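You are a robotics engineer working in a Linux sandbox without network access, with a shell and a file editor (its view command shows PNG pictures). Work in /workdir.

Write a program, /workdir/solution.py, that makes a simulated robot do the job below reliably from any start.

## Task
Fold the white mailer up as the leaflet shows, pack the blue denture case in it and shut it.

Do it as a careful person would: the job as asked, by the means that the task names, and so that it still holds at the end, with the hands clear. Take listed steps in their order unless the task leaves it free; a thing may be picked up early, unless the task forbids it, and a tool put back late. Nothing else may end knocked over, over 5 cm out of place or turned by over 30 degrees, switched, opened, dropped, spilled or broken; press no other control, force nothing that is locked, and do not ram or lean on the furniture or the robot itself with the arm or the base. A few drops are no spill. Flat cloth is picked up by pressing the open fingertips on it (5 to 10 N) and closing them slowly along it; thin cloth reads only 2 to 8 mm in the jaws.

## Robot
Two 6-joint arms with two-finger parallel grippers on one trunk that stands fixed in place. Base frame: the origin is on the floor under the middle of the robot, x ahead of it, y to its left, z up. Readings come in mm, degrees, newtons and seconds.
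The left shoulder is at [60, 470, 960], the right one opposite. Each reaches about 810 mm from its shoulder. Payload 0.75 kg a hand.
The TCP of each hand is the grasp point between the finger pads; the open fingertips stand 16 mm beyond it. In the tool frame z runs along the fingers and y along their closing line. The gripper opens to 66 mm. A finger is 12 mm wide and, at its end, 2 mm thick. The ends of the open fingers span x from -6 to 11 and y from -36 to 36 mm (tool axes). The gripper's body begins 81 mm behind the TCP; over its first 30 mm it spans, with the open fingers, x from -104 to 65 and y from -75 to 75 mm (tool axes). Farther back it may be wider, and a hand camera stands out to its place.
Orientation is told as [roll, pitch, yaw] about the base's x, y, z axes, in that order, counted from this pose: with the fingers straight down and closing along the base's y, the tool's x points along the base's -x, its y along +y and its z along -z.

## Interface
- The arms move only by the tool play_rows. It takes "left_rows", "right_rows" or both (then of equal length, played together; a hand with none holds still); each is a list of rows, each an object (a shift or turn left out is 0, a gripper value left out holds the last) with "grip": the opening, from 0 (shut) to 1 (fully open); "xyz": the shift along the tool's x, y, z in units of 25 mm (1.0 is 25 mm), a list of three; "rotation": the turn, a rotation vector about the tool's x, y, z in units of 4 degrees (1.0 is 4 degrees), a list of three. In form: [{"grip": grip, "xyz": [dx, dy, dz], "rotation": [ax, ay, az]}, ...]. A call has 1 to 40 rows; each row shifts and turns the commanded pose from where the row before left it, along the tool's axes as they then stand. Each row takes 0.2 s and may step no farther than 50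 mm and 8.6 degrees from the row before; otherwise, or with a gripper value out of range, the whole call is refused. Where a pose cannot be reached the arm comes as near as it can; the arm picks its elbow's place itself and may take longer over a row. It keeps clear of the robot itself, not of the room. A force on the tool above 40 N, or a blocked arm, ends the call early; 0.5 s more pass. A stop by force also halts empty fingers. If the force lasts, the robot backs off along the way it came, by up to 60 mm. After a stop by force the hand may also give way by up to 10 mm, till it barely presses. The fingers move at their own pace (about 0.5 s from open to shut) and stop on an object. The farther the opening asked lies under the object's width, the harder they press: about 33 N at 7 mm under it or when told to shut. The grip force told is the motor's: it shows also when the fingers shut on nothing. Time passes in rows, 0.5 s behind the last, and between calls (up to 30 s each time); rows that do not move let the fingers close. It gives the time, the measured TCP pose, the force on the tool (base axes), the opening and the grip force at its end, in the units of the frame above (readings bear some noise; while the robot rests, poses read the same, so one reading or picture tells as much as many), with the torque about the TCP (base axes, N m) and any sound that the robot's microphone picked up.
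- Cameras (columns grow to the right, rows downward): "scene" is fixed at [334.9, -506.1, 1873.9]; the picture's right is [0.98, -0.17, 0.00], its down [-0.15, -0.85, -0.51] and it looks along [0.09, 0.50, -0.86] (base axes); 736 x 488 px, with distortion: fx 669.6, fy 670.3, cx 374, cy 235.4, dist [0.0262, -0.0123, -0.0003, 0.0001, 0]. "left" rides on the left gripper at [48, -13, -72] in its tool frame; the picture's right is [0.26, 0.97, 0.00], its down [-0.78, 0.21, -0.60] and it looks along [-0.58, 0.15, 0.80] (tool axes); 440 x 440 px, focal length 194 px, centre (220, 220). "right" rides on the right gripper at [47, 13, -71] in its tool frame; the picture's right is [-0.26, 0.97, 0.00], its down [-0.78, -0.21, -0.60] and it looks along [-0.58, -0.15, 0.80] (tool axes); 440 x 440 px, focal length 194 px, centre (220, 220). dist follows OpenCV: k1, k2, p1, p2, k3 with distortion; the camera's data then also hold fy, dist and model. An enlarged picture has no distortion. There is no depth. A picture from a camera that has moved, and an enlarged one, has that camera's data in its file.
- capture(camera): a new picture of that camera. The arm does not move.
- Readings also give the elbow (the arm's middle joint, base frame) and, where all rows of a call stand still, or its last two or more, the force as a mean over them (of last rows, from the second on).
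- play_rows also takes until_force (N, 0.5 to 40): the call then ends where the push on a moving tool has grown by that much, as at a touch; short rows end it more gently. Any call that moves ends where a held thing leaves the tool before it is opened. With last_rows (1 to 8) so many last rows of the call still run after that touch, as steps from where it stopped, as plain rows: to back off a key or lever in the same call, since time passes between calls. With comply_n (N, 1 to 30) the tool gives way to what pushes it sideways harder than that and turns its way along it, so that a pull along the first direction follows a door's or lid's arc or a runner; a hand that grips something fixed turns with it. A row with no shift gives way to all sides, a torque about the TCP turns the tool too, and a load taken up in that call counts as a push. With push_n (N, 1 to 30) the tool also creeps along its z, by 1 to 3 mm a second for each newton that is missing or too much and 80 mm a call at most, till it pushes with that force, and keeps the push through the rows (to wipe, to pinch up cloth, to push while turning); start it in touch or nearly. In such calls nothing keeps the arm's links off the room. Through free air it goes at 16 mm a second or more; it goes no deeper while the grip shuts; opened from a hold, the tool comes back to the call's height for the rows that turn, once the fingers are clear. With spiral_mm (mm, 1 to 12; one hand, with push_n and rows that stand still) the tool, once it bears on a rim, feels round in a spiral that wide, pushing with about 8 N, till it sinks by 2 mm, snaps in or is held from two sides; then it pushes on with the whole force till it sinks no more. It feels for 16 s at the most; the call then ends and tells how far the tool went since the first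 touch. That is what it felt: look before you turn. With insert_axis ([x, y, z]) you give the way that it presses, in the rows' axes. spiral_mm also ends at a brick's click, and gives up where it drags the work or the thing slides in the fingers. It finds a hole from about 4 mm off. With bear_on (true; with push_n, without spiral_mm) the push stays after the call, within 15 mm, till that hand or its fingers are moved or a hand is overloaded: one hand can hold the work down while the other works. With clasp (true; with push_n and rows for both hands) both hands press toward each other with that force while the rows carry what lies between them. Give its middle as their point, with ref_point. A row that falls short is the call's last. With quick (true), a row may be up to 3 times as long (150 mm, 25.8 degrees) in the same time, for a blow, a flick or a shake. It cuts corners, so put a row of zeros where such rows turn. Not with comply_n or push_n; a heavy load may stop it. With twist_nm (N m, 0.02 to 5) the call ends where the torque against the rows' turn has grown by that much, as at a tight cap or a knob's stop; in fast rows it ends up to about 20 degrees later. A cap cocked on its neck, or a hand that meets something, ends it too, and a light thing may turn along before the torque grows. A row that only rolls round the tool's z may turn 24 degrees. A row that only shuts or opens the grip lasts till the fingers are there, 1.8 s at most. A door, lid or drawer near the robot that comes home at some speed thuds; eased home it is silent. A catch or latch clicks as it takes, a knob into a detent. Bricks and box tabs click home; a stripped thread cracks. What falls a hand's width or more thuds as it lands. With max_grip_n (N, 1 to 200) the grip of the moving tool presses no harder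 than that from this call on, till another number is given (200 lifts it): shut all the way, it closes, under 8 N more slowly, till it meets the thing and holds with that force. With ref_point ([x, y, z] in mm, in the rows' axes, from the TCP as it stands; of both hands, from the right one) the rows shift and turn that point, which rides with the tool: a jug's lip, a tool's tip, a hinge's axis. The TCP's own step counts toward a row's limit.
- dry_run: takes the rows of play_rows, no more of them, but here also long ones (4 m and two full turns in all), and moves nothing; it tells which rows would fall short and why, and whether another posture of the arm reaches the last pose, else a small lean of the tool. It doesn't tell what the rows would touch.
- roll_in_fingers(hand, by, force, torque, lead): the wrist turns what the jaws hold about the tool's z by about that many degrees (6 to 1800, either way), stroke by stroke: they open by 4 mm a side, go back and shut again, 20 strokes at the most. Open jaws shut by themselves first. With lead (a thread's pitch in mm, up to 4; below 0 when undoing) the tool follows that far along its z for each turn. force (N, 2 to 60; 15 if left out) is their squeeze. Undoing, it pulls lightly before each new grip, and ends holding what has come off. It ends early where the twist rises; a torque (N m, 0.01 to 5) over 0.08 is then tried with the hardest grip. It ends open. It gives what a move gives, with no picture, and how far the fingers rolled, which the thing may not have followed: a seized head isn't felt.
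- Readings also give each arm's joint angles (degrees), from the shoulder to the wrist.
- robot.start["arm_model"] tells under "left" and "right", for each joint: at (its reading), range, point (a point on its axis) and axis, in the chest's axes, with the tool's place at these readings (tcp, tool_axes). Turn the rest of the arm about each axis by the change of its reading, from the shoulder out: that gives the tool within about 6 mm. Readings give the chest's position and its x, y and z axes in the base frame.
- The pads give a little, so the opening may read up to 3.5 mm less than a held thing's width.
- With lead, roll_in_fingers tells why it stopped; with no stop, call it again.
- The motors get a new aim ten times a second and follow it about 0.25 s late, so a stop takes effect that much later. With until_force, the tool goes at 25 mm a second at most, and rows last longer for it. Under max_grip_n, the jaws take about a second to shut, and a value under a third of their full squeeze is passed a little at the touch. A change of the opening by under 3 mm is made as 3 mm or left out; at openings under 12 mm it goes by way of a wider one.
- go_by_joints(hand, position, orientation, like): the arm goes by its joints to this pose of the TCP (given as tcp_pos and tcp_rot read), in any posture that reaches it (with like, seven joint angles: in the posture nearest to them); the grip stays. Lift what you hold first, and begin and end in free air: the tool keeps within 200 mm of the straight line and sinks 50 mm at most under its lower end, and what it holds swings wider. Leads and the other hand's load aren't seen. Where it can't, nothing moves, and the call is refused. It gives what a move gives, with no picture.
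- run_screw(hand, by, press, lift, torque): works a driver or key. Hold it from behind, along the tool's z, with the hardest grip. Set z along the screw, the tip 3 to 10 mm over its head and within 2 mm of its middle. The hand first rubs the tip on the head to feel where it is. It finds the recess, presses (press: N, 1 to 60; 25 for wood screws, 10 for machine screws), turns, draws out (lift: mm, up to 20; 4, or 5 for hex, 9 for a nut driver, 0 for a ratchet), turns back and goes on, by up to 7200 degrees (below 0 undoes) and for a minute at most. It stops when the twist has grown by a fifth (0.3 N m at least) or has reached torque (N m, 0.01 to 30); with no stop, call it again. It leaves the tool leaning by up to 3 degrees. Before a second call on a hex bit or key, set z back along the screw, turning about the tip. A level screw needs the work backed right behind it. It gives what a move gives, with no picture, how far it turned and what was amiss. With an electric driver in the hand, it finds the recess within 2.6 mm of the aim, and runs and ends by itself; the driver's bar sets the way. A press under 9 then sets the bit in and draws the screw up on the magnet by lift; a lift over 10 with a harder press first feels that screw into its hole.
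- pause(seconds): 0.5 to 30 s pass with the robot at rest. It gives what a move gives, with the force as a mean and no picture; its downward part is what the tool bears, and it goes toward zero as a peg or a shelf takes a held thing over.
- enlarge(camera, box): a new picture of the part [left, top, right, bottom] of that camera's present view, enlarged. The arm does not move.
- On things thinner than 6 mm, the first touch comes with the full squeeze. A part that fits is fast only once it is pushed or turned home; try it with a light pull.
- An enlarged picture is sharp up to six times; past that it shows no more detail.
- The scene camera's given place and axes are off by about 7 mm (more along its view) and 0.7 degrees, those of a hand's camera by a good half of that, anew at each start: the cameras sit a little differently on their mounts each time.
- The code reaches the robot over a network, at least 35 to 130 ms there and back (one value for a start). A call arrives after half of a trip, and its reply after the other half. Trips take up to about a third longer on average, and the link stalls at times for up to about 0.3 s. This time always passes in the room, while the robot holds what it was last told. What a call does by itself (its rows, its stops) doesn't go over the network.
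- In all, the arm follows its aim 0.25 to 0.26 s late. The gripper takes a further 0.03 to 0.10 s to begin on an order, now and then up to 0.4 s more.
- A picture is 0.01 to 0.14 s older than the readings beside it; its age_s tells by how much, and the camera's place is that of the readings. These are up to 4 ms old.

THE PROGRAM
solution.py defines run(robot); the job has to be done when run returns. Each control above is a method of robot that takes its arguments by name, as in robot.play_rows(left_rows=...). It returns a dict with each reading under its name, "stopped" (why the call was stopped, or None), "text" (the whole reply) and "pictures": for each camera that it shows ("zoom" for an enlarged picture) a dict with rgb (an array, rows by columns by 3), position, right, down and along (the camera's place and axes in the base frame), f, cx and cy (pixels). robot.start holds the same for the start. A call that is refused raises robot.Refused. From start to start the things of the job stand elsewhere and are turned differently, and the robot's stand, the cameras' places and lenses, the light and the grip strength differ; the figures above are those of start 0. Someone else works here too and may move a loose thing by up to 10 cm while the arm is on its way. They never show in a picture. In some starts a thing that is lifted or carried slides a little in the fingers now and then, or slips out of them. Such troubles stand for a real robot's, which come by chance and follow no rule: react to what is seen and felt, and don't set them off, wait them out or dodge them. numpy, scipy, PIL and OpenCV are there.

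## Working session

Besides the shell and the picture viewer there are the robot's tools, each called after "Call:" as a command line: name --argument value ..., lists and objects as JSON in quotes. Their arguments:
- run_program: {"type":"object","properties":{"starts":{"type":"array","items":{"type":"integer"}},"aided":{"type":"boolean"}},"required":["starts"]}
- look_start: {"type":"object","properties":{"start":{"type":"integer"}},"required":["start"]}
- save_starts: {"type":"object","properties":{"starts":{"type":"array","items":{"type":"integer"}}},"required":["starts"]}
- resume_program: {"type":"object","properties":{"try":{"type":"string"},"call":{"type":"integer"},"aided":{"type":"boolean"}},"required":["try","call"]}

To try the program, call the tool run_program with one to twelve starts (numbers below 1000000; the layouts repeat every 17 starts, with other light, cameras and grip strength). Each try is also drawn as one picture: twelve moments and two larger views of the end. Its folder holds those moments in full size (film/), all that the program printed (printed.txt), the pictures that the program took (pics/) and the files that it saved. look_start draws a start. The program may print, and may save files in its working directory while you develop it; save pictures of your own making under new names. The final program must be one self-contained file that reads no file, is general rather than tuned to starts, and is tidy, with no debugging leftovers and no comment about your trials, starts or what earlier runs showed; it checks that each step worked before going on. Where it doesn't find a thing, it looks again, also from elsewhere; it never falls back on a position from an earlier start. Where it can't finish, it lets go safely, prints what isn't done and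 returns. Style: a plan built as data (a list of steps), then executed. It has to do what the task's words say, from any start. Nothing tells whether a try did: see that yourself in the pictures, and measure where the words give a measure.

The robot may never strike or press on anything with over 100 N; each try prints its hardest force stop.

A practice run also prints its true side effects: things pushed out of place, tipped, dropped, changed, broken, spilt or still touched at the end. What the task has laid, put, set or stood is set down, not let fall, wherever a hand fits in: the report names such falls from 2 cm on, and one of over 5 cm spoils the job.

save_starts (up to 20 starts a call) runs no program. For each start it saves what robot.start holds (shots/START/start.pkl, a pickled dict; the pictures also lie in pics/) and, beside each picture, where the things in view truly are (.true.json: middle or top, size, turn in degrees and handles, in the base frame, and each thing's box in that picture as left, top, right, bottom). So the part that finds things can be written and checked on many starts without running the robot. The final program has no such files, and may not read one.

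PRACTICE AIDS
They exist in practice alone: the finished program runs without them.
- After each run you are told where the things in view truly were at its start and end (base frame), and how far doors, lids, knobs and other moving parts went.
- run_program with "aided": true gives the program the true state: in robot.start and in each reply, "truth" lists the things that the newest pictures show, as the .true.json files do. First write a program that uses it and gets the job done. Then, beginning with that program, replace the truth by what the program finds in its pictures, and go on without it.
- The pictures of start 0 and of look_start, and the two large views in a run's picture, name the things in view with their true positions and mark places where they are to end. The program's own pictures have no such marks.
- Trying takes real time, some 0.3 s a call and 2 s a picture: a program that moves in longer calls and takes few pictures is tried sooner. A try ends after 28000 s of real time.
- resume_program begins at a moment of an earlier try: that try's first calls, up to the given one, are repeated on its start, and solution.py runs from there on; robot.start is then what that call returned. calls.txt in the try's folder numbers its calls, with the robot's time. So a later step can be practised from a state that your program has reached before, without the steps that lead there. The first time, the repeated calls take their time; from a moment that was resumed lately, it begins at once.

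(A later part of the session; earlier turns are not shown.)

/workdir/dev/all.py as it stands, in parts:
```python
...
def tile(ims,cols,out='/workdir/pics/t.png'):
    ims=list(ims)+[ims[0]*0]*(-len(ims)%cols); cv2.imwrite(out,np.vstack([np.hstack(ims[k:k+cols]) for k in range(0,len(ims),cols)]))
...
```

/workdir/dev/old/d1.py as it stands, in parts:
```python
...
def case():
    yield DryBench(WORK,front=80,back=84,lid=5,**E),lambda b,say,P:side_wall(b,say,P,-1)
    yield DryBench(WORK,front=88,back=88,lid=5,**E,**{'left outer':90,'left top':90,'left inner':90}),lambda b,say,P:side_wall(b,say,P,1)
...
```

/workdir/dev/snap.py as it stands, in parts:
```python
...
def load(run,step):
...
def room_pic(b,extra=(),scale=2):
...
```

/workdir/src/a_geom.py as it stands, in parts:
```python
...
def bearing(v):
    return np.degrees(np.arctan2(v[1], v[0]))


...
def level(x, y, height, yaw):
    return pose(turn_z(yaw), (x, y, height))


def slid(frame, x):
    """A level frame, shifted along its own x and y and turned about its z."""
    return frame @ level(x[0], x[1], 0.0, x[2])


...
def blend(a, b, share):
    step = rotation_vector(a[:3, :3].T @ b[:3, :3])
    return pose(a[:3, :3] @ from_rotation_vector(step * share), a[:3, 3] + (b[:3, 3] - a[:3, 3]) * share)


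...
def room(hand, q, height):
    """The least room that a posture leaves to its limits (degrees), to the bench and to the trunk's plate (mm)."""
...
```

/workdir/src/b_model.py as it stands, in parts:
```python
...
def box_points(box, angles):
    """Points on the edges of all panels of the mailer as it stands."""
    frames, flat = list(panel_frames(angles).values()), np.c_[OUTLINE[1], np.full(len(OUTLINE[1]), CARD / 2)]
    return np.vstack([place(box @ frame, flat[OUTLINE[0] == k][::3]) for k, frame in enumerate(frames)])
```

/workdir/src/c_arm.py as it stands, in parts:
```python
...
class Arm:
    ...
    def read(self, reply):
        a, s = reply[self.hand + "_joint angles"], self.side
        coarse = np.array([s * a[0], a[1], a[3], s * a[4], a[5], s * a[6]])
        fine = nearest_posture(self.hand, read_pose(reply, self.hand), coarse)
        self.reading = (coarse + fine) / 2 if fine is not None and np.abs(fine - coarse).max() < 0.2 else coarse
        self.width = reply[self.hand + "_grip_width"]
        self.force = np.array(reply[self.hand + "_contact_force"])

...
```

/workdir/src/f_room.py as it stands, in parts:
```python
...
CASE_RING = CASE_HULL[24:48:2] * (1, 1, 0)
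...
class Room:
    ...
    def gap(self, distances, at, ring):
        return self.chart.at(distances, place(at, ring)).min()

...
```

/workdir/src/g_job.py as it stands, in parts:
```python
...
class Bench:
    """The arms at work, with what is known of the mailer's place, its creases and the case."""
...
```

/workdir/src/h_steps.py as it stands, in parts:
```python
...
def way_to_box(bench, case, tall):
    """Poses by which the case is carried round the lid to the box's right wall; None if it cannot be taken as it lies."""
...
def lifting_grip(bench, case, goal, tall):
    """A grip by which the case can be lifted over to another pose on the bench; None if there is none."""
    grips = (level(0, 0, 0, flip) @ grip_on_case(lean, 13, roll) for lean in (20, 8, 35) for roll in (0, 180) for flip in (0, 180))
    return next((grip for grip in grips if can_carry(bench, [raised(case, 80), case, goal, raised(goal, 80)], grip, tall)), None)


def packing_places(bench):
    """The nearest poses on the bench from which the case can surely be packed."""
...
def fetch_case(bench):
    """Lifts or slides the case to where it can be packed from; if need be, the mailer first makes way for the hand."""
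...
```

```bash
cd /workdir && cat src/d_eye.py src/e_cal.py
```

```text
# ---------------------------------------------------------------- pictures

def nudge_of(six):
    return pose(from_rotation_vector(six[3:]), six[:3])


def sample(image, pixels):
    pixels = np.clip(pixels, -9, 9999).astype(np.float32)
    if not pixels.size:
        return np.zeros(pixels.shape[:-1] + image.shape[2:])
    flat = pixels.reshape(len(pixels), -1, 2)
    out = cv2.remap(image, flat[..., 0], flat[..., 1], cv2.INTER_LINEAR, borderMode=cv2.BORDER_REPLICATE)
    return out.reshape(pixels.shape[:-1] + image.shape[2:])


class View:
    """A picture, with its camera's lens and place."""

    def __init__(self, picture):
        self.rgb = picture["rgb"].astype(np.float32)
        self.grey = cv2.GaussianBlur(self.rgb.mean(2), (0, 0), 0.7)
        self.size = np.array(self.grey.shape[::-1])
        u, _, v = np.linalg.svd(np.stack([picture[axis] for axis in ("right", "down", "along")], 1))
        self.told = self.frame = pose(u @ v, picture["position"])
        self.focal = np.array([picture["f"], picture.get("fy", picture["f"])])
        self.centre = np.array([picture["cx"], picture["cy"]]) - 0.5
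        self.bulge = picture.get("dist", (0.0, 0.0))[:2]

    def pixels(self, points, frame=None):
        seen = place(inverse(self.frame if frame is None else frame), points)
        ray = seen[..., :2] / np.maximum(seen[..., 2:], 1e-3)
        r2 = np.minimum((ray ** 2).sum(-1, keepdims=True), 1.0)
        return self.centre + self.focal * ray * (1 + self.bulge[0] * r2 + self.bulge[1] * r2 ** 2)

    def on_plane(self, pixels, height):
        ray = (np.asarray(pixels, float) - self.centre) / self.focal
        ray = ray / (1 + self.bulge[0] * (ray ** 2).sum(-1, keepdims=True))
        ray = np.concatenate([ray, np.ones_like(ray[..., :1])], -1) @ self.frame[:3, :3].T
        return self.frame[:3, 3] + ray * (height - self.frame[2, 3]) / ray[..., 2:]

    def shows(self, pixels, margin=3):
        return ((pixels > margin) & (pixels < self.size - 1 - margin)).all(-1)

    def unhidden(self, pixels):
        """False for the part of a hand's picture that its own fingers may fill."""
        on_hand = self.size[0] == self.size[1]
        return (pixels[..., 1] < self.centre[1] - 50 + np.abs(pixels[..., 0] - self.centre[0])) | (not on_hand)


class Chart:
    """A picture laid out on the bench's plane: rows run along x, columns along y."""

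    def __init__(self, view, height, step):
        self.origin, self.step = np.array([100.0, -520.0]), step
        self.cells = np.stack(np.meshgrid(np.arange(100.0, 860.0, step), np.arange(-520.0, 600.0, step),
                                          indexing="ij"), -1)
        self.points = np.concatenate([self.cells, np.full_like(self.cells[..., :1], height)], -1)
        pixels = view.pixels(self.points)
        self.seen = view.shows(pixels) & view.unhidden(pixels)
        blur = 0.4 * step * view.focal[0] / (1.3 * (view.frame[2, 3] - height))
        self.rgb = sample(cv2.GaussianBlur(view.rgb, (0, 0), blur), pixels)
        self.light = np.log(self.rgb.mean(2) + 6)
        self.slope = np.stack(np.gradient(self.light), -1) * self.seen[..., None]

    def indices(self, points):
        return np.rint((np.asarray(points)[..., 1::-1] - self.origin[::-1]) / self.step).astype(np.int32)

    def at(self, image, points):
        return sample(image, (np.asarray(points)[..., 1::-1] - self.origin[::-1]) / self.step)


# ---------------------------------------------------------------- the flat blank

RIM = np.c_[OUTLINE[1], np.full(len(OUTLINE[1]), CARD)][OUTLINE[3]]
RIM_OUT = np.c_[OUTLINE[2], np.zeros(len(OUTLINE[2]))][OUTLINE[3]]


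def search_blank(view, height):
    """The flat blank's rough pose anywhere on the bench, and how much of its outline is seen there."""
    chart = Chart(view, height + CARD, 4.0)
    slope = chart.slope / (np.linalg.norm(chart.slope, axis=2, keepdims=True) + 0.03)
    reach, best = 68, (-1.0, None)
    for yaw in range(-180, 180, 2):
        cells = np.rint(RIM @ turn_z(yaw).T / chart.step).astype(int) + reach
        score = 0.0
        for axis in range(2):
            kernel = np.zeros((2 * reach + 1,) * 2, np.float32)
            np.add.at(kernel, (cells[:, 0], cells[:, 1]), -(RIM_OUT @ turn_z(yaw).T)[:, axis] / len(RIM))
            score = score + cv2.filter2D(slope[..., axis].copy(), -1, kernel, borderType=cv2.BORDER_CONSTANT)
        if score.max() > best[0]:
            cell = np.unravel_index(score.argmax(), score.shape)
            best = (score.max(), pose(turn_z(yaw), (*chart.cells[cell], height)))
    return best[::-1]


def edge_normals(view, points, along, outward):
    pixels = view.pixels(points)
    tangent = view.pixels(points + 0.5 * along) - pixels
    normals = tangent[:, ::-1] * (1, -1) / (np.linalg.norm(tangent, axis=1, keepdims=True) + 1e-9)
    side = ((view.pixels(points + 0.5 * outward) - pixels) * normals).sum(1, keepdims=True)
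    return pixels, normals * np.where(side < 0, -1, 1)


def nearest_peak(strength, offsets, clear, reach):
    """For each row of edge strengths the offset and the height of the nearest clear peak."""
    rows = np.arange(len(strength))
    k = ((np.minimum(strength, clear) + 0.1 * strength) * np.exp(-0.5 * (offsets / reach) ** 2))[:, 1:-1].argmax(1) + 1
    for _ in range(3):
        climb = (strength[rows, k + 1] > strength[rows, k]).astype(int) - (strength[rows, k - 1] > strength[rows, k])
        k = np.clip(k + climb, 1, len(offsets) - 2)
    a, b, c = (strength[rows, k + d] for d in (-1, 0, 1))
    return offsets[k] + (offsets[1] - offsets[0]) * np.clip(0.5 * (a - c) / (a - 2 * b + c - 1e-6), -1, 1), b


def fit_lines(misses, start, spread, found, noise):
    """Robust least squares with a prior about zero; gives the parameters and the last misses."""
    x = start
    base = misses(x)
    slopes = np.stack([(misses(x + 0.01 * step) - base) / 0.01 for step in np.diag(spread)], 1)
    for _ in range(4):
        weight = found / (1 + (base / noise) ** 2) ** 2 / (4 * noise) ** 2
        normal = slopes.T @ (slopes * weight[:, None]) + np.eye(len(x))
        step = np.linalg.solve(normal, -slopes.T @ (weight * base) - x / spread)
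        x, base = x + step * spread, base + slopes @ step
    return x, base


def fit_blank(view, blank_at, spread, reaches):
    """Fits the parameters of the flat blank's pose to its bright outline; gives them, the number of
    outline points that agree and the number in view."""
    x, spread = np.zeros(len(spread)), np.asarray(spread, float)
    for reach in reaches:
        blank = blank_at(x)
        outward = RIM_OUT @ blank[:3, :3].T
        pixels, normals = edge_normals(view, place(blank, RIM), np.cross(blank[:3, 2], outward), outward)
        offsets = np.arange(-reach - 1, reach + 5.01, 0.5)
        grey = sample(view.grey, pixels[:, None] + offsets[:, None] * normals[:, None])
        shown = view.shows(pixels)
        if shown.sum() < 30:
            return x, 0, 1
        white = np.percentile(grey[shown], 85)
        free = (grey[:, :-10] > 0.5 * white) & (grey[:, 10:] > 0.22 * white)
        shift, height = nearest_peak((grey[:, :-10] - grey[:, 2:-8]) * free / white, offsets[1:-9], 0.1, reach)
        found, goal = shown & (height > 0.03), (pixels * normals).sum(1) + shift
        x, misses = fit_lines(lambda p: (view.pixels(place(blank_at(p), RIM)) * normals).sum(1) - goal,
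                              x, spread, found, max(0.5, reach / 4))
    return x, int((found & (np.abs(misses) < 1.0)).sum()), int((shown & free.any(1)).sum())


# ---------------------------------------------------------------- the bench and the case

def blank_cover(chart, poses, panels=PANELS):
    """The chart's cells under the flat blank's panels, at any of some poses."""
    covered = np.zeros(chart.seen.shape, np.uint8)
    for blank in poses:
        for name in panels:
            outline = PANELS[name][3]
            cv2.fillPoly(covered, [chart.indices(place(blank, np.c_[outline, np.zeros(len(outline))]))], 1)
    return covered > 0


def clearance(chart, taken):
    """For each cell the distance in mm to the nearest one that is taken."""
    return chart.step * cv2.distanceTransform((~taken).astype(np.uint8), cv2.DIST_L2, 5)


def find_bench_edge(views, blank):
    """The edge of the bench at which the hands can best work, as a frame on it with its y pointing inward.
    Only lines at the bench's height fall together when pictures from many places are laid on its plane."""
    lines, weights = 0.0, 0.5
    for view in views:
        chart = Chart(view, blank[2, 3], 2.0)
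        slope = chart.slope[..., 0] + 1j * chart.slope[..., 1]
        weight = chart.seen * (view.focal[0] / np.linalg.norm(chart.points - view.frame[:3, 3], axis=2)) ** 2
        lines, weights = lines + weight * slope ** 2 / (np.abs(slope) ** 2 + 0.0009), weights + weight
    chosen = (chart.cells[..., 0] > PLATE_X + 30) & (clearance(chart, blank_cover(chart, [blank])) > 5) & (weights > 0.8)
    cells, lines, found = chart.cells[chosen], (lines / weights)[chosen], []
    for heading in np.arange(80.0, 280.0, 0.5):
        normal = turn_z(heading)[:2, 0]
        votes = 2.0 * (lines * np.exp(-2j * np.radians(heading))).real.clip(0)
        where = (cells @ normal + 1200.0) / 2.0
        score = sum(np.bincount(where.astype(int) + k, votes * share, 1200)
                    for k, share in enumerate((1 - where % 1, where % 1)))
        score = score - np.maximum(np.roll(score, 4), np.roll(score, -4))
        far = 2.0 * np.arange(1200) - 1200.0
        score[far < blank[:2, 3] @ normal + 30] = 0
        found.append((score.max(), heading, far[score.argmax()]))
    print([(lo,round(max(f for f in found if lo<=f[1]<lo+30)[0])) for lo in range(80,280,30)])
    plain = [line for line in found if line[0] > 90]
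    if not plain:
        return None
    _, heading, far = max(plain, key=lambda line: (abs(line[1] - 225) < 25, line[0]))
    return level(*(far * turn_z(heading)[:2, 0]), blank[2, 3], heading + 90)


CASE_WIDTH, CASE_LENGTH, CASE_HEIGHT = 56.0, 80.0, 28.0


def case_hull(corner=14.0):
    ring = np.radians(np.arange(0.0, 360.0, 15.0) + 7.5)
    ring = np.stack([np.cos(ring), np.sin(ring)], 1)
    middles = np.sign(ring) * (CASE_WIDTH / 2 - corner, CASE_LENGTH / 2 - corner)
    return np.vstack([np.c_[middles + (corner - inset) * ring, np.full(len(ring), z)]
                      for inset, z in ((2.5, 0.5), (0.0, 4.0), (0.0, CASE_HEIGHT - 4.0), (3.0, CASE_HEIGHT))])


CASE_HULL = case_hull()


def blueness(rgb):
    rgb = cv2.GaussianBlur(rgb, (0, 0), 0.7)
    return (rgb[..., 2] - rgb[..., 0]) / (rgb.sum(2) / 1.5 + 20)


def blue_patches(view):
    """The outlines of the blue things in a picture, with parts that a label divides joined, largest first."""
    blue = blueness(view.rgb)
    plain = np.median(blue)
    mask = (blue > plain + max(0.16, 0.45 * (np.percentile(blue, 99.9) - plain))).astype(np.uint8)
    mask = cv2.medianBlur(mask, 3)
    reach = int(np.sqrt(mask.sum()) * 0.5) | 1
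    count, labels = cv2.connectedComponents(cv2.dilate(mask, np.ones((reach, reach), np.uint8)))
    patches = [np.argwhere((labels == k) & (mask > 0))[:, ::-1] for k in range(1, count)]
    return sorted((p for p in patches if len(p) > 40), key=len, reverse=True)


def find_case(view, height, hidden=lambda points: np.zeros(len(points), bool)):
    """The pose of the case standing on a surface at this height, and how far the open part of its outline misses, in mm."""
    compass = np.radians(np.arange(0.0, 360.0, 7.5))
    compass = np.stack([np.cos(compass), np.sin(compass)])
    best = (None, np.inf)
    for patch in blue_patches(view)[:3]:
        outline = cv2.convexHull(patch.astype(np.int32))[:, 0]
        extent = (view.on_plane(outline, height + 20)[:, :2] @ compass).max(0)
        middle = view.on_plane(patch.mean(0), height + 22)
        pixel = np.linalg.norm(view.on_plane(patch.mean(0) + (0.7, 0.7), height + 22) - middle)

        def case_at(x):
            return pose(turn_z(x[2]), (middle[0] + x[0], middle[1] + x[1], height))

        def spans(x):
            return view.on_plane(view.pixels(place(case_at(x), CASE_HULL)), height + 20)[:, :2] @ compass

        def misses(x):
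            return spans(x).max(0) - extent - 0.3 * pixel

        x = min((np.array([0.0, 0.0, yaw]) for yaw in range(-90, 90, 6)), key=lambda x: np.std(misses(x)))
        for noise in (6.0, 3.0, 1.5, 1.0):
            shown = ~hidden(place(case_at(x), CASE_HULL))[spans(x).argmax(0)]
            x, left = fit_lines(misses, x, np.array([50.0, 50.0, 900.0]), shown, noise)
        if shown.mean() > 0.4 and np.percentile(np.abs(left[shown]), 85) < best[1]:
            best = (case_at(x), np.percentile(np.abs(left[shown]), 85))
    return best


# ---------------------------------------------------------------- calibrating arms and cameras on the flat blank

BENCH_HEIGHT = 740.0  # a first guess only; the cameras measure it
MIDDLE = np.array([388.0, 52.0])  # where both hands work well
OFFSET_SPREAD = np.array([1.0, 0.6, 0.6, 2.2, 2.0, 2.5])
MOUNT_SPREAD = np.array([3.0, 3.0, 4.0, 0.45, 0.45, 0.45])
SCENE_SPREAD = np.array([6.0, 6.0, 10.0, 0.6, 0.6, 0.6])
SIGHT_NOISE = np.array([0.5, 0.5, 0.5, 0.2, 0.2, 0.2])
MARKS = np.array([(x, y, CARD) for x in (-150.0, 150.0) for y in (-80.0, 200.0)])


def rough_turn(view, blank):
    """The turn of a hand's camera that best lays the blank's outline on the bright edges of its picture."""
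    light = cv2.GaussianBlur(np.log(view.grey + 0.3 * np.percentile(view.grey, 95)), (0, 0), 2.5)
    slope = np.stack(np.gradient(light)[::-1], -1)
    slope = slope / (np.linalg.norm(slope, axis=2, keepdims=True) + 0.01)
    points, outward = place(blank, RIM[::2]), RIM_OUT[::2] @ blank[:3, :3].T
    normals = edge_normals(view, points, np.cross(UP, outward), outward)[1]

    def score(angles):
        pixels = view.pixels(points, view.frame @ pose(from_rotation_vector(angles)))
        return -((sample(slope, pixels) * normals).sum(1) * view.shows(pixels)).sum()

    steps = np.arange(-9.0, 9.1, 1.0)
    return pose(from_rotation_vector(max(((a, b, c) for a in steps for b in steps for c in steps[::3]), key=score)))


@dataclass
class Sight:
    """A hand's picture of the flat blank, and where the blank lay in it, in the camera's frame."""
    hand: str
    reading: np.ndarray
    view: View
    lie: int
    blank: np.ndarray = None


class Eyes:
    """The cameras, with what has been learnt of their true places."""

    def __init__(self, rig):
        self.rig = rig
        start = rig.robot.start["pictures"]
        self.scene = View(start["scene"])
        self.lenses = {hand: View(start[hand]) for hand in HANDS}
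        self.told_mounts = {hand: inverse(arm.tool) @ self.lenses[hand].told for hand, arm in rig.arms.items()}
        self.mounts = dict(self.told_mounts)
        self.lies, self.sights, self.scene_views = [], [], []

    def overview(self):
        view = View(self.rig.robot.capture(camera="scene")["pictures"]["scene"])
        view.frame = self.scene.frame
        return view

    def close_up(self, points, margin=25.0):
        """An enlarged picture of the scene round some points."""
        scale = self.scene.focal[0] / np.linalg.norm(points.mean(0) - self.scene.frame[:3, 3])
        pixels, size = self.scene.pixels(points), self.scene.size
        low, high = pixels.min(0) - margin * scale, pixels.max(0) + margin * scale
        half = size / 2 * np.clip(((high - low) / size).max(), 1 / 6, 1.0)
        middle = np.clip((low + high) / 2, half, size - half)
        box = [int(v) for v in (*np.ceil(middle - half), *np.floor(middle + half))]
        view = View(self.rig.robot.enlarge(camera="scene", box=box)["pictures"]["zoom"])
        view.frame = self.relaid(view)
        return view

    def track(self, box, angles, creases):
        """The mailer's place and creases as the scene camera shows them; if it is not near by, it is sought farther off."""
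        def near(at):
            likeness = Likeness(self.close_up(box_points(at, angles), 45.0))
            first = likeness.fit(at, angles, creases)
            if first[2] > 0.4:
                return first
            return max(first, likeness.fit(*first[:2], ["back", "lid", *creases]), key=lambda f: f[2])

        fit = near(box)
        if fit[2] < 0.36:
            wide = Likeness(self.close_up(box_points(box, angles), 140.0))
            fit = max(fit, near(wide.fit(box, angles, creases, 125.0, 45.0, 5.0)[0]), key=lambda f: f[2])
        if fit[2] < 0.25:
            raise Failure("the mailer is not to be seen")
        return fit

    def hand_view(self, hand):
        view = View(self.rig.robot.capture(camera=hand)["pictures"][hand])
        view.frame = self.rig.arms[hand].tool @ self.mounts[hand]
        return view

    def hidden_share(self, hand, q, height):
        """How much of an arm stands between the scene camera and the middle of the bench."""
        below = self.scene.on_plane(self.scene.pixels(np.vstack(arm_points(hand, q))), height)
        return np.clip(1.5 - np.linalg.norm(below[:, :2] - MIDDLE - (60.0, -20.0), axis=1) / 320.0, 0.0, 1.0).mean()

    def viewpoints(self, hand, blank, count, seed):
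        """Postures over the work, as unlike as can be, from which the hand's camera sees much of the blank."""
        chance, lens, height = np.random.default_rng(seed), self.lenses[hand], blank[2, 3]
        middle, rim, found = np.r_[(blank[:2, 3] + MIDDLE) / 2, height], place(blank, RIM[::4]), []
        for _ in range(2500):
            spot = middle + chance.uniform((-80, -100, 95), (60, 80, 135))
            heading = bearing(spot - SHOULDER[hand]) + chance.uniform(-55, 55)
            tool = pose(attitude(heading, chance.uniform(5, 58), chance.uniform(-180, 180)), spot)
            q = easy_posture(hand, tool, 15.0)
            if q is not None and room(hand, q, height + 60) > 14:
                pixels = lens.pixels(rim, tool @ self.mounts[hand])
                found.append(((lens.shows(pixels, 15) & lens.unhidden(pixels)).mean(), q))
        found = np.array([q for _, q in sorted(found, key=lambda f: -f[0])[:max(40, len(found) // 4)]])
        weights, chosen = np.array([2.0, 1.0, 1.0, 0.8, 1.0, 0.5]), [found[0]]
        while len(chosen) < count:
            apart = np.linalg.norm((found[:, None] - np.array(chosen)) * weights, axis=2).min(1)
            chosen.append(found[apart.argmax()])
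        return sorted(chosen, key=lambda q: q[5])

    def measure(self, sight):
        """Finds the blank in a hand's picture, starting from where it is expected."""
        view, lie = sight.view, self.lies[sight.lie]
        view.frame = forward(sight.hand, sight.reading + self.rig.arms[sight.hand].offsets) @ self.mounts[sight.hand]
        view.frame = view.frame @ rough_turn(view, lie)
        x, good, shown = fit_blank(view, lambda p: lie @ nudge_of(p), [20, 20, 20, 6, 6, 6], (12, 8, 5, 4, 3, 2, 2))
        sight.blank = inverse(view.frame) @ lie @ nudge_of(x) if good > max(130, 0.75 * shown) else None

    def adjust(self):
        """Fits joint offsets, camera mounts and the blank's places to all sights; gives the typical miss in mm."""
        sights, first = [s for s in self.sights if s.blank is not None], self.lies
        spread = np.r_[OFFSET_SPREAD, MOUNT_SPREAD, OFFSET_SPREAD, MOUNT_SPREAD, 20.0, [15.0, 15.0, 2.0] * len(first)]

        def unpack(z):
            x = z * spread
            offsets = dict(zip(HANDS, (x[:6], x[12:18])))
            mounts = {hand: self.told_mounts[hand] @ nudge_of(x[k:k + 6]) for hand, k in zip(HANDS, (6, 18))}
            lift = pose(position=x[24] * UP)
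            return offsets, mounts, [lift @ slid(lie, p) for lie, p in zip(first, x[25:].reshape(-1, 3))]

        def misses(z):
            offsets, mounts, lies = unpack(z)
            rows = []
            for s in sights:
                seen = lies[s.lie] @ inverse(s.blank) @ inverse(mounts[s.hand])
                step = inverse(forward(s.hand, s.reading + offsets[s.hand])) @ seen
                rows.append(np.r_[step[:3, 3], rotation_vector(step[:3, :3])])
            return np.array(rows)

        def costs(z):
            scaled = misses(z) / SIGHT_NOISE
            return np.r_[(scaled / (1 + (scaled ** 2).sum(1, keepdims=True) / 25) ** 0.25).ravel(), z]

        z = least_squares(costs, np.zeros(len(spread)), diff_step=1e-4, max_nfev=25).x
        offsets, self.mounts, self.lies = unpack(z)
        for hand, arm in self.rig.arms.items():
            arm.correct(offsets[hand])
        return np.median(np.linalg.norm(misses(z)[:, :3], axis=1))

    def place_scene(self):
        """Corrects the scene camera's place so that the blank, wherever it was seen, comes to lie where it truly lay."""
        def costs(z):
            frame = self.scene.told @ nudge_of(z * SCENE_SPREAD)
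            return np.r_[np.ravel([view.pixels(place(lie, MARKS), frame @ inverse(self.scene.told) @ view.told) - pixels
                                   for (view, pixels), lie in zip(self.scene_views, self.lies)]) / 0.4, z]

        self.scene.frame = self.scene.told @ nudge_of(least_squares(costs, np.zeros(6), diff_step=1e-4).x * SCENE_SPREAD)

    def find_blank(self):
        """Finds the flat blank with the scene camera; gives the number of the place where it lies."""
        height = self.lies[-1][2, 3] if self.lies else BENCH_HEIGHT
        rough = search_blank(self.overview(), height)[0]
        view = self.close_up(place(rough, RIM))
        blank = rough @ level(*fit_blank(view, lambda p: rough @ level(*p), [10, 10, 20, 3], (12, 8, 5, 3, 2))[0])
        x, good, shown = fit_blank(view, lambda p: blank @ nudge_of(p), [5, 5, 5, 1, 1, 1], (3, 2))
        if good < max(200, 0.5 * shown):
            raise Failure("the flat mailer is not to be seen")
        seen = place(blank @ nudge_of(x), MARKS)
        if not self.lies or np.abs(self.scene_views[-1][0].pixels(seen, self.relaid(self.scene_views[-1][0]))
                                   - self.scene_views[-1][1]).max() > 2.5:
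            self.lies = self.lies + [level(*blank[:2, 3], self.lies[0][2, 3] if self.lies else blank[2, 3], bearing(blank[:, 0]))]
            self.scene_views.append((view, view.pixels(seen)))
        return len(self.lies) - 1

    def relaid(self, view):
        """The true frame of a picture of the scene camera."""
        return self.scene.frame @ inverse(self.scene.told) @ view.told
```

```bash
cd /workdir && cat src/e_ashape.py; cat dev/all.py; cat dev/pp.sh; ls runs | tail -20
```

```text
# ---------------------------------------------------------------- the mailer in any state of folding

NAMES = list(PANELS)
PARENT = np.array([NAMES.index(panel[0] or "floor") for panel in PANELS.values()])


def edge_table():
    """Points on the cut edges, and on both faces of each crease: panel, point, outward normal, and face (0 if cut)."""
    panel, points, normals, cut = OUTLINE
    pivots, aways = (np.array([p[k] for p in PANELS.values()], float)[panel] for k in (1, 2))
    hinge = ~cut & (panel > 0) & (np.abs(((points - pivots) * aways).sum(1)) < 0.1)
    rows = [np.c_[panel, points, normals, np.full(len(panel), face)][chosen]
            for face, chosen in ((0, cut), (1, hinge), (-1, hinge))]
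    return np.vstack(rows)


def panel_map():
    """For each square millimetre of the flat blank, the panel that it belongs to."""
    cells = np.stack(np.meshgrid(np.arange(-200, 201.0), np.arange(-110, 261.0), indexing="ij"), -1)
    owner = np.full(cells.shape[:2], -1)
    for k, panel in enumerate(PANELS.values()):
        owner[inside_outline(panel[3], cells.reshape(-1, 2) + 0.01).reshape(owner.shape)] = k
    return owner


EDGES, PANEL_MAP = edge_table(), panel_map()
LOCKED = (89.5, 94.0, 85.0)
SIDE_CURLS = [LOCKED] + [(outer, *curl) for outer in range(0, 90, 6)
                         for curl in ((3, 3), (20, 8), (45, 10), (45, 35), (45, 62), (60, 72))]


def side_creases(hand):
    return [f"{hand} {part}" for part in ("outer", "top", "inner")]


def is_locked(angles, hand):
    outer, top, inner = (angles[name] for name in side_creases(hand))
    return outer > 80 and top + inner > 160


def with_locks(angles):
    """A rolled side wall fixes its own creases, those of its ears and of the walls that they hang on."""
    held = {}
    for hand in HANDS:
        if is_locked(angles, hand):
            held.update(zip(side_creases(hand), LOCKED))
            held.update(dict.fromkeys(("front", "back", f"{hand} front ear", f"{hand} back ear"), 89.2))
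    return {**angles, **held}, held


def moved_by(crease):
    """The numbers of the panels that swing about a crease."""
    return [NAMES.index(crease)] + [k for name in CREASES if PANELS[name][0] == crease for k in moved_by(name)]


def frames_of(box, angles):
    return box @ np.array(list(panel_frames(angles).values()))


def hidden_by_panels(frames, points, eye):
    """For each panel and each point, whether the panel stands between the point and the eye."""
    local = (points - frames[:, None, :3, 3]) @ frames[:, :3, :3]
    ray = (eye - frames[:, None, :3, 3]) @ frames[:, :3, :3] - local
    share = (CARD / 2 - local[..., 2]) / (ray[..., 2] + 1e-9)
    cells = np.clip(local[..., :2] + share[..., None] * ray[..., :2] + (200.5, 110.5), 0, (400, 370)).astype(int)
    return (share > 0.001) & (PANEL_MAP[cells[..., 0], cells[..., 1]] == np.arange(len(frames))[:, None])


class Outlook:
    """The edges of the mailer that a camera would see, were it to stand so."""

    def __init__(self, view, box, angles, edges=EDGES):
        frames, eye = frames_of(box, angles), view.frame[:3, 3]
        panel, face = edges[:, 0].astype(int), edges[:, 5]
        eyes = ((eye - frames[:, None, :3, 3]) @ frames[:, :3, :3])[:, 0]
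        facing, bend = np.sign(eyes[:, 2] - CARD / 2), np.array([angles.get(name, 0.0) for name in NAMES])[panel]
        side = np.where(face == 0, facing[panel], face)
        half = np.radians(bend / 2) * np.abs(face)
        flat = np.c_[edges[:, 1:3] - (side * np.sin(half) * CARD / 2)[:, None] * edges[:, 3:5],
                     CARD / 2 * (1 + side * np.cos(half))]
        self.panel, self.flat = panel, flat
        points = self.points(frames)
        hidden = hidden_by_panels(frames, points, eye)
        hidden[panel, np.arange(len(panel))] = False
        hidden[np.where(face == 0, panel, PARENT[panel]), np.arange(len(panel))] = False
        seen = ~hidden.any(0) & ((face == 0) | (np.abs(bend) > 25) & ((facing[panel] == face) | (facing[PARENT[panel]] == face)))
        self.panel, self.flat, self.cut, points = panel[seen], flat[seen], face[seen] == 0, points[seen]
        axes, normal = frames[self.panel, :3, :3], edges[seen, 3:5]
        outward, through = (axes[..., :2] @ normal[..., None])[..., 0], -CARD * side[seen, None] * axes[..., 2]
        striped = self.cut & (((eye - points) * outward).sum(1) > 0)
        along = np.cross(axes[..., 2], outward)
        self.pixels, self.normals = edge_normals(view, points, along, outward + striped[:, None] * through)
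        self.stripe = striped * ((view.pixels(points + through) - self.pixels) * self.normals).sum(1)
        slant_ = np.linalg.norm(np.cross(along, (eye - points) / np.linalg.norm(eye - points, axis=1, keepdims=True)), axis=1)
        self.weight = slant_ * np.where(self.cut, 1.0, 0.5)

    def points(self, frames):
        return (frames[self.panel, :3, :3] @ self.flat[..., None])[..., 0] + frames[self.panel, :3, 3]


class Likeness:
    """How well a picture of the scene bears out one state of the mailer or another."""

    def __init__(self, view):
        self.view = view
        self.scale = view.focal[0] / 1300.0
        rgb = cv2.GaussianBlur(view.rgb, (0, 0), 0.7)
        white = np.percentile(view.grey, 95)
        light = np.log(rgb + 0.1 * white)
        self.layers = np.dstack([light[..., 2], light[..., 0], cv2.GaussianBlur(light[..., 0] - light[..., 2], (0, 0), 1.0)])
        size = int(5 * self.scale) * 2 + 1
        disc = cv2.getStructuringElement(cv2.MORPH_ELLIPSE, (size, size))
        dark = (view.grey < 0.27 * white).astype(np.uint8)
        dark = cv2.morphologyEx(cv2.morphologyEx(dark, cv2.MORPH_OPEN, disc), cv2.MORPH_CLOSE, disc, iterations=2)
        self.clear = 1.0 - cv2.dilate(dark, np.ones((3, 3), np.uint8)).astype(np.float32)

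    def strengths(self, outlook, offsets):
        """How plainly an edge shows at each of some offsets from each of the outlook's points, and their weights."""
        def across(shift):
            return sample(self.layers, outlook.pixels[:, None] + (offsets + shift)[..., None] * outlook.normals[:, None])

        step, middle = across(-1.0) - across(1.0), outlook.stripe[:, None] / 2
        striped = outlook.stripe[:, None] > 1.2
        brown = across(middle)[..., 2] - (across(-2.5)[..., 2] + across(2 * middle + 2.5)[..., 2]) / 2
        plain = np.where(outlook.cut[:, None], np.maximum(step[..., 1], -0.6 * step[..., 1]), np.abs(step[..., 1])) / 0.08
        strength = np.where(striped, 0.5 * np.clip(step[..., 0] / 0.2, 0, 3) + 0.6 * np.clip(brown / 0.06, 0, 2), plain)
        inside = outlook.pixels - 2 * outlook.normals
        return strength, outlook.weight * self.view.shows(outlook.pixels) * sample(self.clear, inside), striped[:, 0]

    def score(self, box, angles, slack=1.0, edges=EDGES):
        """The length of edge that shows where it should, less what is missing; and the whole length in view."""
        offsets = np.arange(-2 * slack, 2 * slack + 0.1, 1.0)
        strength, weight, striped = self.strengths(Outlook(self.view, box, angles, edges), offsets)
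        found = (np.minimum(strength, 1.0) * np.exp(-0.5 * (offsets / (1.5 * slack)) ** 2)).max(1)
        weight = weight * (1 + striped)
        return weight @ (found - 0.4), weight.sum()

    def refine(self, box, angles, reaches):
        """Fits the mailer's place and creases to the edges near by."""
        def state(x):
            return slid(box, x[:3]), {name: angles[name] + change for name, change in zip(CREASES, x[3:])}

        angles, held = with_locks(angles)
        spread = np.r_[4.0, 4.0, 2.0, [0.3 if name in held else 3.0 for name in CREASES]]
        x = np.zeros(len(spread))
        for reach in reaches:
            outlook, offsets = Outlook(self.view, *state(x)), np.arange(-reach - 1, reach + 1.01, 0.5)
            strength, weight, _ = self.strengths(outlook, offsets)
            shift, height = nearest_peak(strength, offsets, 1.0, reach)
            goal = (outlook.pixels * outlook.normals).sum(1) + shift
            x, _ = fit_lines(lambda p: (self.view.pixels(outlook.points(frames_of(*state(p)))) * outlook.normals).sum(1) - goal,
                             x, spread, weight * np.clip(height, 0, 1) * (height > 0.3), max(0.7, reach / 4))
        return state(x)

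    def places(self, box, angles, far, turned, step):
        """The likeliest places of the mailer within some distance and turn, by the run of the picture's lines."""
        down, right = np.gradient(cv2.GaussianBlur(self.layers[..., 0], (0, 0), 1.2))
        lines = (right + 1j * down) ** 2 / (right ** 2 + down ** 2 + 0.0004) * self.clear
        lines = cv2.GaussianBlur(np.dstack([lines.real, lines.imag]).astype(np.float32), (0, 0), 0.5 * step * self.scale)
        shifts = np.stack(np.meshgrid(*[np.arange(-far, far + 0.1, step)] * 2), -1).reshape(-1, 2)
        found = []
        for yaw in np.arange(-turned, turned + 0.1, 0.6 * step):
            at = slid(box, (0, 0, yaw))
            outlook = Outlook(self.view, at, angles, EDGES[::4])
            points, run = outlook.points(frames_of(at, angles)), (outlook.normals @ (1, 1j)) ** 2
            moves = np.array([self.view.pixels(points + way) - outlook.pixels for way in box[:3, :2].T])
            seen = sample(lines, outlook.pixels + np.tensordot(shifts, moves, 1))
            score = (seen[..., 0] * run.real + seen[..., 1] * run.imag) @ outlook.weight
            found += [(score[k], *shifts[k], yaw) for k in np.argsort(-score)[:12]]
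        chosen = []
        for _, *x in sorted(found, reverse=True):
            if all(np.abs(np.subtract(x, other)).max() > 1.5 * step for other in chosen):
                chosen.append(x)
        return [slid(box, x) for x in chosen[:4]]

    def scan(self, box, angles, name, wide):
        """The likeliest angle of one crease, or the likeliest curl of a whole side wall."""
        step = {"back": 1.5, "lid": 1.5}.get(name, 3.0)
        changes = np.arange(-30.0, 125.0, step) - angles[name] if wide else np.arange(-5, 6) * step
        options = [{name: angles[name] + change} for change in changes]
        if wide and name.endswith("outer"):
            creases = [NAMES[k] for k in moved_by(name)]
            options = [dict(zip(creases, curl)) for curl in SIDE_CURLS + [[angles[crease] for crease in creases]]]
        edges = EDGES[np.isin(EDGES[:, 0], moved_by(name))][::2]
        return {**angles, **max(options, key=lambda option: self.score(box, {**angles, **option}, 1.5, edges)[0]
                                - (0.02 if wide else 0.2) * abs(option[name] - angles[name]))}

    def polish(self, box, angles, creases=()):
        """Searches near by, one thing at a time, and some creases over their whole range; gives the score too."""
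        for _ in range(2):
            for name in dict.fromkeys((*creases, "front", "back", "lid")):
                if name.endswith("outer") or name not in with_locks(angles)[1]:
                    angles = self.scan(box, angles, name, name in creases)
            for way in np.diag([1.0, 1.0, 0.4]):
                box = max((slid(box, far * way) for far in np.arange(-5.0, 5.1, 1.0)),
                          key=lambda at: self.score(at, angles, 1.0, EDGES[::2])[0])
            box, angles = self.refine(box, angles, (2, 2))
        return (*self.score(box, angles), box, angles)

    def fit(self, box, angles, creases, far=12.0, turned=6.0, step=2.5):
        """The state that fits best, and a measure of how much of it shows."""
        fits = [self.refine(at, angles, (4, 2)) for at in self.places(box, angles, far, turned, step)]
        fits = sorted(fits, key=lambda fit: -self.score(*fit)[0])[:2]
        fits = [(*self.polish(*fit, wide), wide) for fit in fits for wide in {(), tuple(creases)}]
        score, length, box, angles, _ = max(fits, key=lambda fit: fit[0] - 6 * bool(fit[4]))
        return box, angles, score / (length + 60)
import glob,sys,pickle,json,time
for f in sorted(glob.glob('/workdir/src/[a-y]*.py')): exec(compile(open(f).read(),f,'exec'))
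np.set_printoptions(precision=1,suppress=True,linewidth=200)
def loadpic(f):
    c=json.load(open(f[:-4]+'.json')); c['rgb']=cv2.imread(f)[...,::-1].copy(); return c
def shot_truth(i):
    T={}
    for f in glob.glob(f'/workdir/shots/{i}/pics/*.true.json'):
        for t in json.load(open(f))['things']: T[t['name']]=t
    return T
def shot_view(i): return View(pickle.load(open(f'/workdir/shots/{i}/start.pkl','rb'))['pictures']['scene'])
def tile(ims,cols,out='/workdir/pics/t.png'):
    ims=list(ims)+[ims[0]*0]*(-len(ims)%cols); cv2.imwrite(out,np.vstack([np.hstack(ims[k:k+cols]) for k in range(0,len(ims),cols)]))
def gam(rgb,g=.7): return (255*np.clip(rgb/255.,0,1)**g).astype(np.uint8)[...,::-1].copy()
def yaw_of_(B): return np.degrees(np.arctan2(B[1,0],B[0,0]))
#!/bin/bash
# pp.sh RUN firststep laststep : compact log
d=$(ls -d runs/$1* | head -1)
sed -n "/==== $2 /,/==== $(( ${3:-$2} + 1 )) /p" $d/printed.txt | grep -v -E "^ *$|settle<| enla | capt |rest[^=]*$|travel[^=]*$|approach[^=]*$" | sed -E 's/ [0-9]+s (play|paus) / /; s/  +/ /g; s/\[ /[/g; s/\. / /g; s/\.\]/]/g; s/ w0//g' | ( [ -n "$4" ] && sed -E "s/ $4:e\[[^]]*\] F\[[^]]*\]( w[0-9]+)?//" || cat ) | cut -c1-200
055_start0
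056_start0
057_start0
058_start0
059_start12
059_start14
059_start3
059_start8
060_start12
060_start14
060_start3
060_start8
061_start0
061_start1
061_start2
061_start4
061_start5
061_start6
061_start7
061_start9
```

```bash
cd /workdir && sed -i '/print(\[(lo,round/d' src/d_eye.py && cat > dev/t45.py <<'E'
exec(open('/workdir/dev/snap.py').read())
# offline packing test: stub the actions
def stub_carry(b,goal): b.trail.append(f'aside{gap(goal,b.room.work)[0]:.0f}'); b.box=goal
def stub_lift(b,goal,grip): b.trail.append(f'lift{gap(b.case,goal)[0]:.0f}/{gap(b.case,goal)[1]:.0f}'); b.case=slid(goal,np.random.normal(0,2,3))
def stub_slide(b,goal,tall): b.trail.append(f'slide{gap(b.case,goal)[0]:.0f}'); b.case=slid(blend(b.case,goal,.9),np.random.normal(0,4,3))
carry_to,lift_case,slide_case=stub_carry,stub_lift,stub_slide
Bench.look=lambda s:None
for run in sys.argv[1:]:
    try: b=load(run,15)
    except KeyError: print(run,'no snap'); continue
    case0,box0=b.case,b.box; print(run,'case',case0[:2,3],round(bearing(case0[:,0])),'box',box0[:2,3],round(bearing(box0[:,0])))
    for dy in (0,45,90,135):
        b.case=slid(case0,(0,0,dy)); b.trail=[]; t0=time.process_time()
        for k in range(8):
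            b.box=box0
            if way_to_box(b,b.case,box_points(b.box,b.angles)) is not None: b.trail.append('PACK'); break
            try: fetch_case(b)
            except Failure as e: b.trail.append('FAIL '+str(e)); break
        print('   ',dy,b.trail,b.case[:2,3],round(bearing(b.case[:,0])),round(time.process_time()-t0,1),flush=True)
E
export OMP_NUM_THREADS=1; (timeout 550 python3 dev/t45.py 060_start8 060_start14 060_start3 060_start12 061_start0 061_start1 > /tmp/a.txt 2>&1 &  timeout 550 python3 dev/t45.py 061_start2 061_start4 061_start6 061_start7 061_start9 > /tmp/b.txt 2>&1; wait); cat /tmp/a.txt /tmp/b.txt
```

```text
060_start8 case [ 540.  -128.8] 24 box [406.1  60.3] -79
    0 ['FAIL the case cannot be brought within reach'] [ 540.  -128.8] 24 0.1
    45 ['FAIL the case cannot be brought within reach'] [ 540.  -128.8] 69 0.1
    90 ['PACK'] [ 540.  -128.8] 114 0.0
    135 ['FAIL the case cannot be brought within reach'] [ 540.  -128.8] 159 0.1
060_start14 case [599.9 -17.2] 33 box [396.5  63.9] -75
    0 ['slide121', 'slide27', 'aside54', 'lift2/69', 'PACK'] [ 510.8 -112. ] 105 1.1
    45 ['slide121', 'slide28', 'lift6/18', 'PACK'] [ 507.  -107.2] 107 1.1
    90 ['slide121', 'PACK'] [522.  -97.4] 121 0.4
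    135 ['slide121', 'lift27/69', 'PACK'] [499.1 -97.2] 103 0.7
060_start3 case [ 603.3 -107.4] 55 box [400.6  63.4] -78
    0 ['slide65', 'PACK'] [ 554.5 -139.3] 52 0.4
    45 ['PACK'] [ 603.3 -107.4] 100 0.0
    90 ['lift65/43', 'PACK'] [ 555.3 -150.5] 107 0.4
    135 ['slide65', 'lift7/79', 'PACK'] [ 554.3 -148. ] 102 0.8
060_start12 case [588.7   4.9] -70 box [394.4  54.3] -76
    0 ['aside51', 'slide172', 'slide28', 'PACK'] [435.2 -96.7] -69 1.4
    45 ['aside51', 'slide157', 'slide30', 'lift3/53', 'PACK'] [459.7 -91.1] -77 1.9
    90 ['aside51', 'slide183', 'slide26', 'slide25', 'slide32', 'slide26', 'slide28', 'slide29', 'slide26'] [464.4 -96.3] 37 6.0
    135 ['aside51', 'slide176', 'slide27', 'PACK'] [ 446.7 -106.2] 70 1.5
061_start0 case [ 633.  -123.8] -31 box [393.2  61.9] -75
    0 ['lift82/44', 'PACK'] [ 564.5 -168.8] -79 1.0
    45 ['slide82', 'lift12/84', 'PACK'] [ 555.9 -150.9] -76 2.1
    90 ['slide82', 'PACK'] [ 568.2 -164.6] 62 1.3
    135 ['PACK'] [ 633.  -123.8] 104 0.0
061_start1 no snap
061_start2 case [560.1   9.2] -60 box [392.   53.6] -78
    0 ['aside51', 'slide157', 'PACK'] [468.5 -93.2] -60 0.9
    45 ['aside51', 'slide151', 'lift17/67', 'PACK'] [452.6 -94.5] -80 1.6
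    90 ['aside51', 'slide168', 'slide30', 'slide25', 'slide26', 'slide28', 'slide29', 'slide25', 'slide35'] [425.1 -89.3] 34 7.4
    135 ['aside51', 'slide157', 'PACK'] [ 472.6 -104. ] 80 1.0
061_start4 case [591.2 -40.1] -92 box [402.7  63.3] -74
    0 ['slide99', 'lift13/17', 'PACK'] [ 531.5 -120.3] -74 0.8
    45 ['slide99', 'lift3/27', 'PACK'] [ 534.8 -121.6] -73 0.8
    90 ['slide99', 'lift16/72', 'PACK'] [ 536.6 -124.7] -76 0.9
    135 ['slide98', 'slide41', 'slide41', 'slide28', 'slide27', 'slide38', 'lift2/76', 'PACK'] [ 535.5 -127.5] 108 3.3
061_start6 case [609.1  -1.3] -40 box [406.8  61.7] -77
    0 ['FAIL the case cannot be brought within reach'] [609.1  -1.3] -40 0.6
    45 ['FAIL the case cannot be brought within reach'] [609.1  -1.3] 5 0.6
    90 ['aside150', 'slide145', 'slide38', 'lift6/46', 'PACK'] [ 536.1 -126.6] 107 1.6
    135 ['aside150', 'slide145', 'slide31', 'lift4/8', 'PACK'] [ 523.7 -109.8] 102 1.6
061_start7 case [647.9 -94.8] 74 box [394.5  56.8] -77
    0 ['slide108', 'PACK'] [ 561.4 -145.3] 76 1.3
    45 ['lift108/16', 'PACK'] [ 558.6 -150.1] 102 1.2
    90 ['slide108', 'lift8/58', 'PACK'] [ 552.6 -155.2] 105 2.5
    135 ['slide108', 'slide26', 'lift3/71', 'PACK'] [ 546.1 -165.3] -73 3.4
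061_start9 case [654.3 -96.7] -70 box [396.4  56.5] -75
    0 ['lift113/4', 'PACK'] [ 560.7 -155.3] -77 1.2
    45 ['slide113', 'lift12/53', 'PACK'] [ 557.4 -150.2] -75 2.3
    90 ['slide113', 'lift42/89', 'PACK'] [ 524.6 -164.3] 109 2.5
    135 ['slide113', 'PACK'] [ 571.4 -143.9] 69 1.3
```

```bash
cd /workdir && cat > dev/t46.py <<'E'
exec(open('/workdir/dev/snap.py').read())
ims=[]
for run in sys.argv[1:]:
    b=load(run,15); goals=packing_places(b)
    im=room_pic(b,[(b.case,CASE_RING,(0,255,255))]+[(g,CASE_RING[:1]*0,(255,0,255)) for g in goals]+[(b.box,box_points(np.eye(4),b.angles)[::2],(255,128,0))])
    cv2.putText(im,run+f' {len(goals)}',(5,15),0,.5,(255,255,255)); ims.append(im)
tile(ims,3)
E
OMP_NUM_THREADS=1 python3 dev/t46.py 060_start8 061_start6 061_start2 060_start12 061_start4 061_start7
```

```text
(no output)
```

View /workdir/pics/t.png

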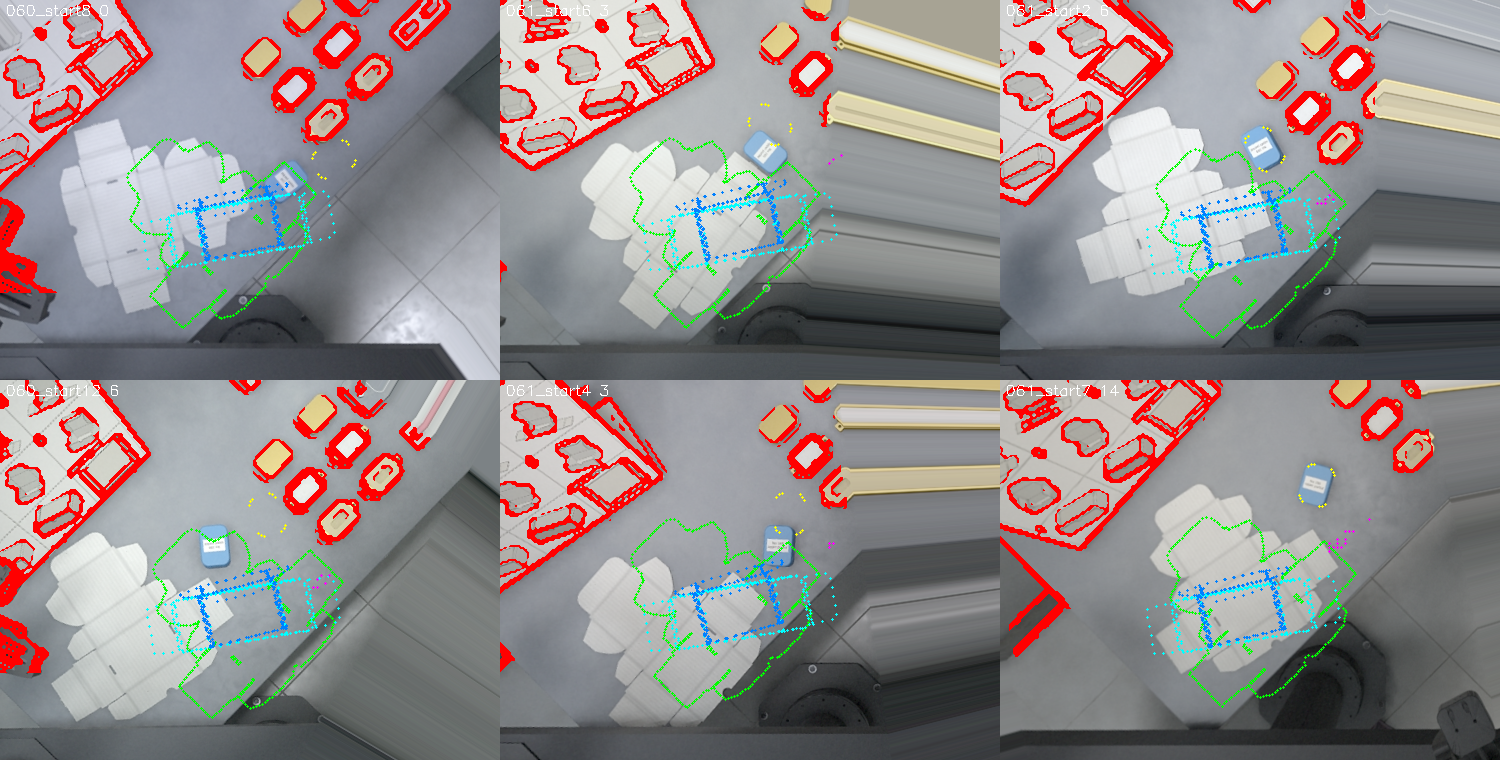

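```bash
cd /workdir && cat > dev/t47.py <<'E'
exec(open('/workdir/dev/snap.py').read())
b=load('060_start8',15); print(b.angles)
for shift in (0,60):
  tall=box_points(slid(b.box,(-shift,0,0)),b.angles)
  print('shift',shift,' direct yaw range (heading of long axis) | any-grip count of 18')
  print('      '+''.join(f'{y:>14d}' for y in range(20,-201,-40)))
  for x in range(660,419,-30):
    row=''
    for y in range(20,-201,-40):
        hs=[h for h in range(-90,90,10) if way_to_box(b,level(x,y,740,h-90),tall) is not None]
        n=sum(lifting_grip(b,level(x,y,740,h-90),level(x,y,740,h-90),tall) is not None for h in range(-90,90,10))
        row+=f"{(f'{hs[0]}..{hs[-1]}' if hs else '-'):>11s}|{n:2d}"
    print(x,'  ',row,flush=True)
E
OMP_NUM_THREADS=1 python3 dev/t47.py
```

```text
{'front': np.float64(89.23691858880235), 'back': np.float64(89.24252181998199), 'lid': np.float64(-9.106922128534336), 'tuck': np.float64(67.28471897920605), 'left outer': np.float64(89.45198839997546), 'left top': np.float64(94.05190131365285), 'left inner': np.float64(85.05187377184437), 'left front ear': np.float64(89.19957981141361), 'left back ear': np.float64(89.19988871680842), 'left wing': 0.0, 'right outer': np.float64(89.45189029638934), 'right top': np.float64(94.08769504370633), 'right inner': np.float64(85.087748384342), 'right front ear': np.float64(89.19994063084886), 'right back ear': np.float64(89.20011442796239), 'right wing': 0.0}
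shift 0  direct yaw range (heading of long axis) | any-grip count of 18
                  20           -20           -60          -100          -140          -180
660              -| 0          -| 0          -| 0          -| 1          -| 7      0..10| 8
630              -| 0          -| 0          -| 4          -| 7      0..20| 9    -20..20|12
600              -| 0          -| 0          -| 5      0..20|10    -20..20|12    -40..20|14
570              -| 0          -| 0          -| 3    -10..30|11    -30..20|14    -40..20|18
540              -| 0          -| 0          -| 4     30..30|13    -30..20|18    -50..20|18
510              -| 0          -| 0          -| 0     10..30|16    -20..30|18    -60..20|18
480              -| 0          -| 0          -| 0    -10..30|17    -30..30|18    -70..30|18
450              -| 0          -| 0          -| 0    -40..30|18    -40..30|18    -80..30|18
420              -| 0          -| 0          -| 0    -50..40|18    -50..30|18    -60..30|18
shift 60  direct yaw range (heading of long axis) | any-grip count of 18
                  20           -20           -60          -100          -140          -180
660              -| 0          -| 0          -| 0          -| 1          -| 7      0..10| 8
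630              -| 0          -| 0          -| 4          -| 7      0..20| 9    -20..20|12
600              -| 0          -| 3     30..30| 7      0..20|10    -20..20|12    -40..20|14
570              -| 0          -| 4      0..30|10    -20..30|12    -40..20|14    -50..20|18
540              -| 0          -| 6     10..30|12    -30..30|15    -50..20|18    -70..20|18
510              -| 0          -| 7     10..30|11    -40..30|18    -60..30|18    -80..20|18
480              -| 0          -| 3      0..30|17    -40..30|18    -70..30|18    -90..80|18
450              -| 0     10..40| 8    -30..40|18    -40..30|18    -80..30|18    -90..80|18
420              -| 0     10..40|13    -40..40|18    -50..40|18    -90..50|18    -90..80|18
```

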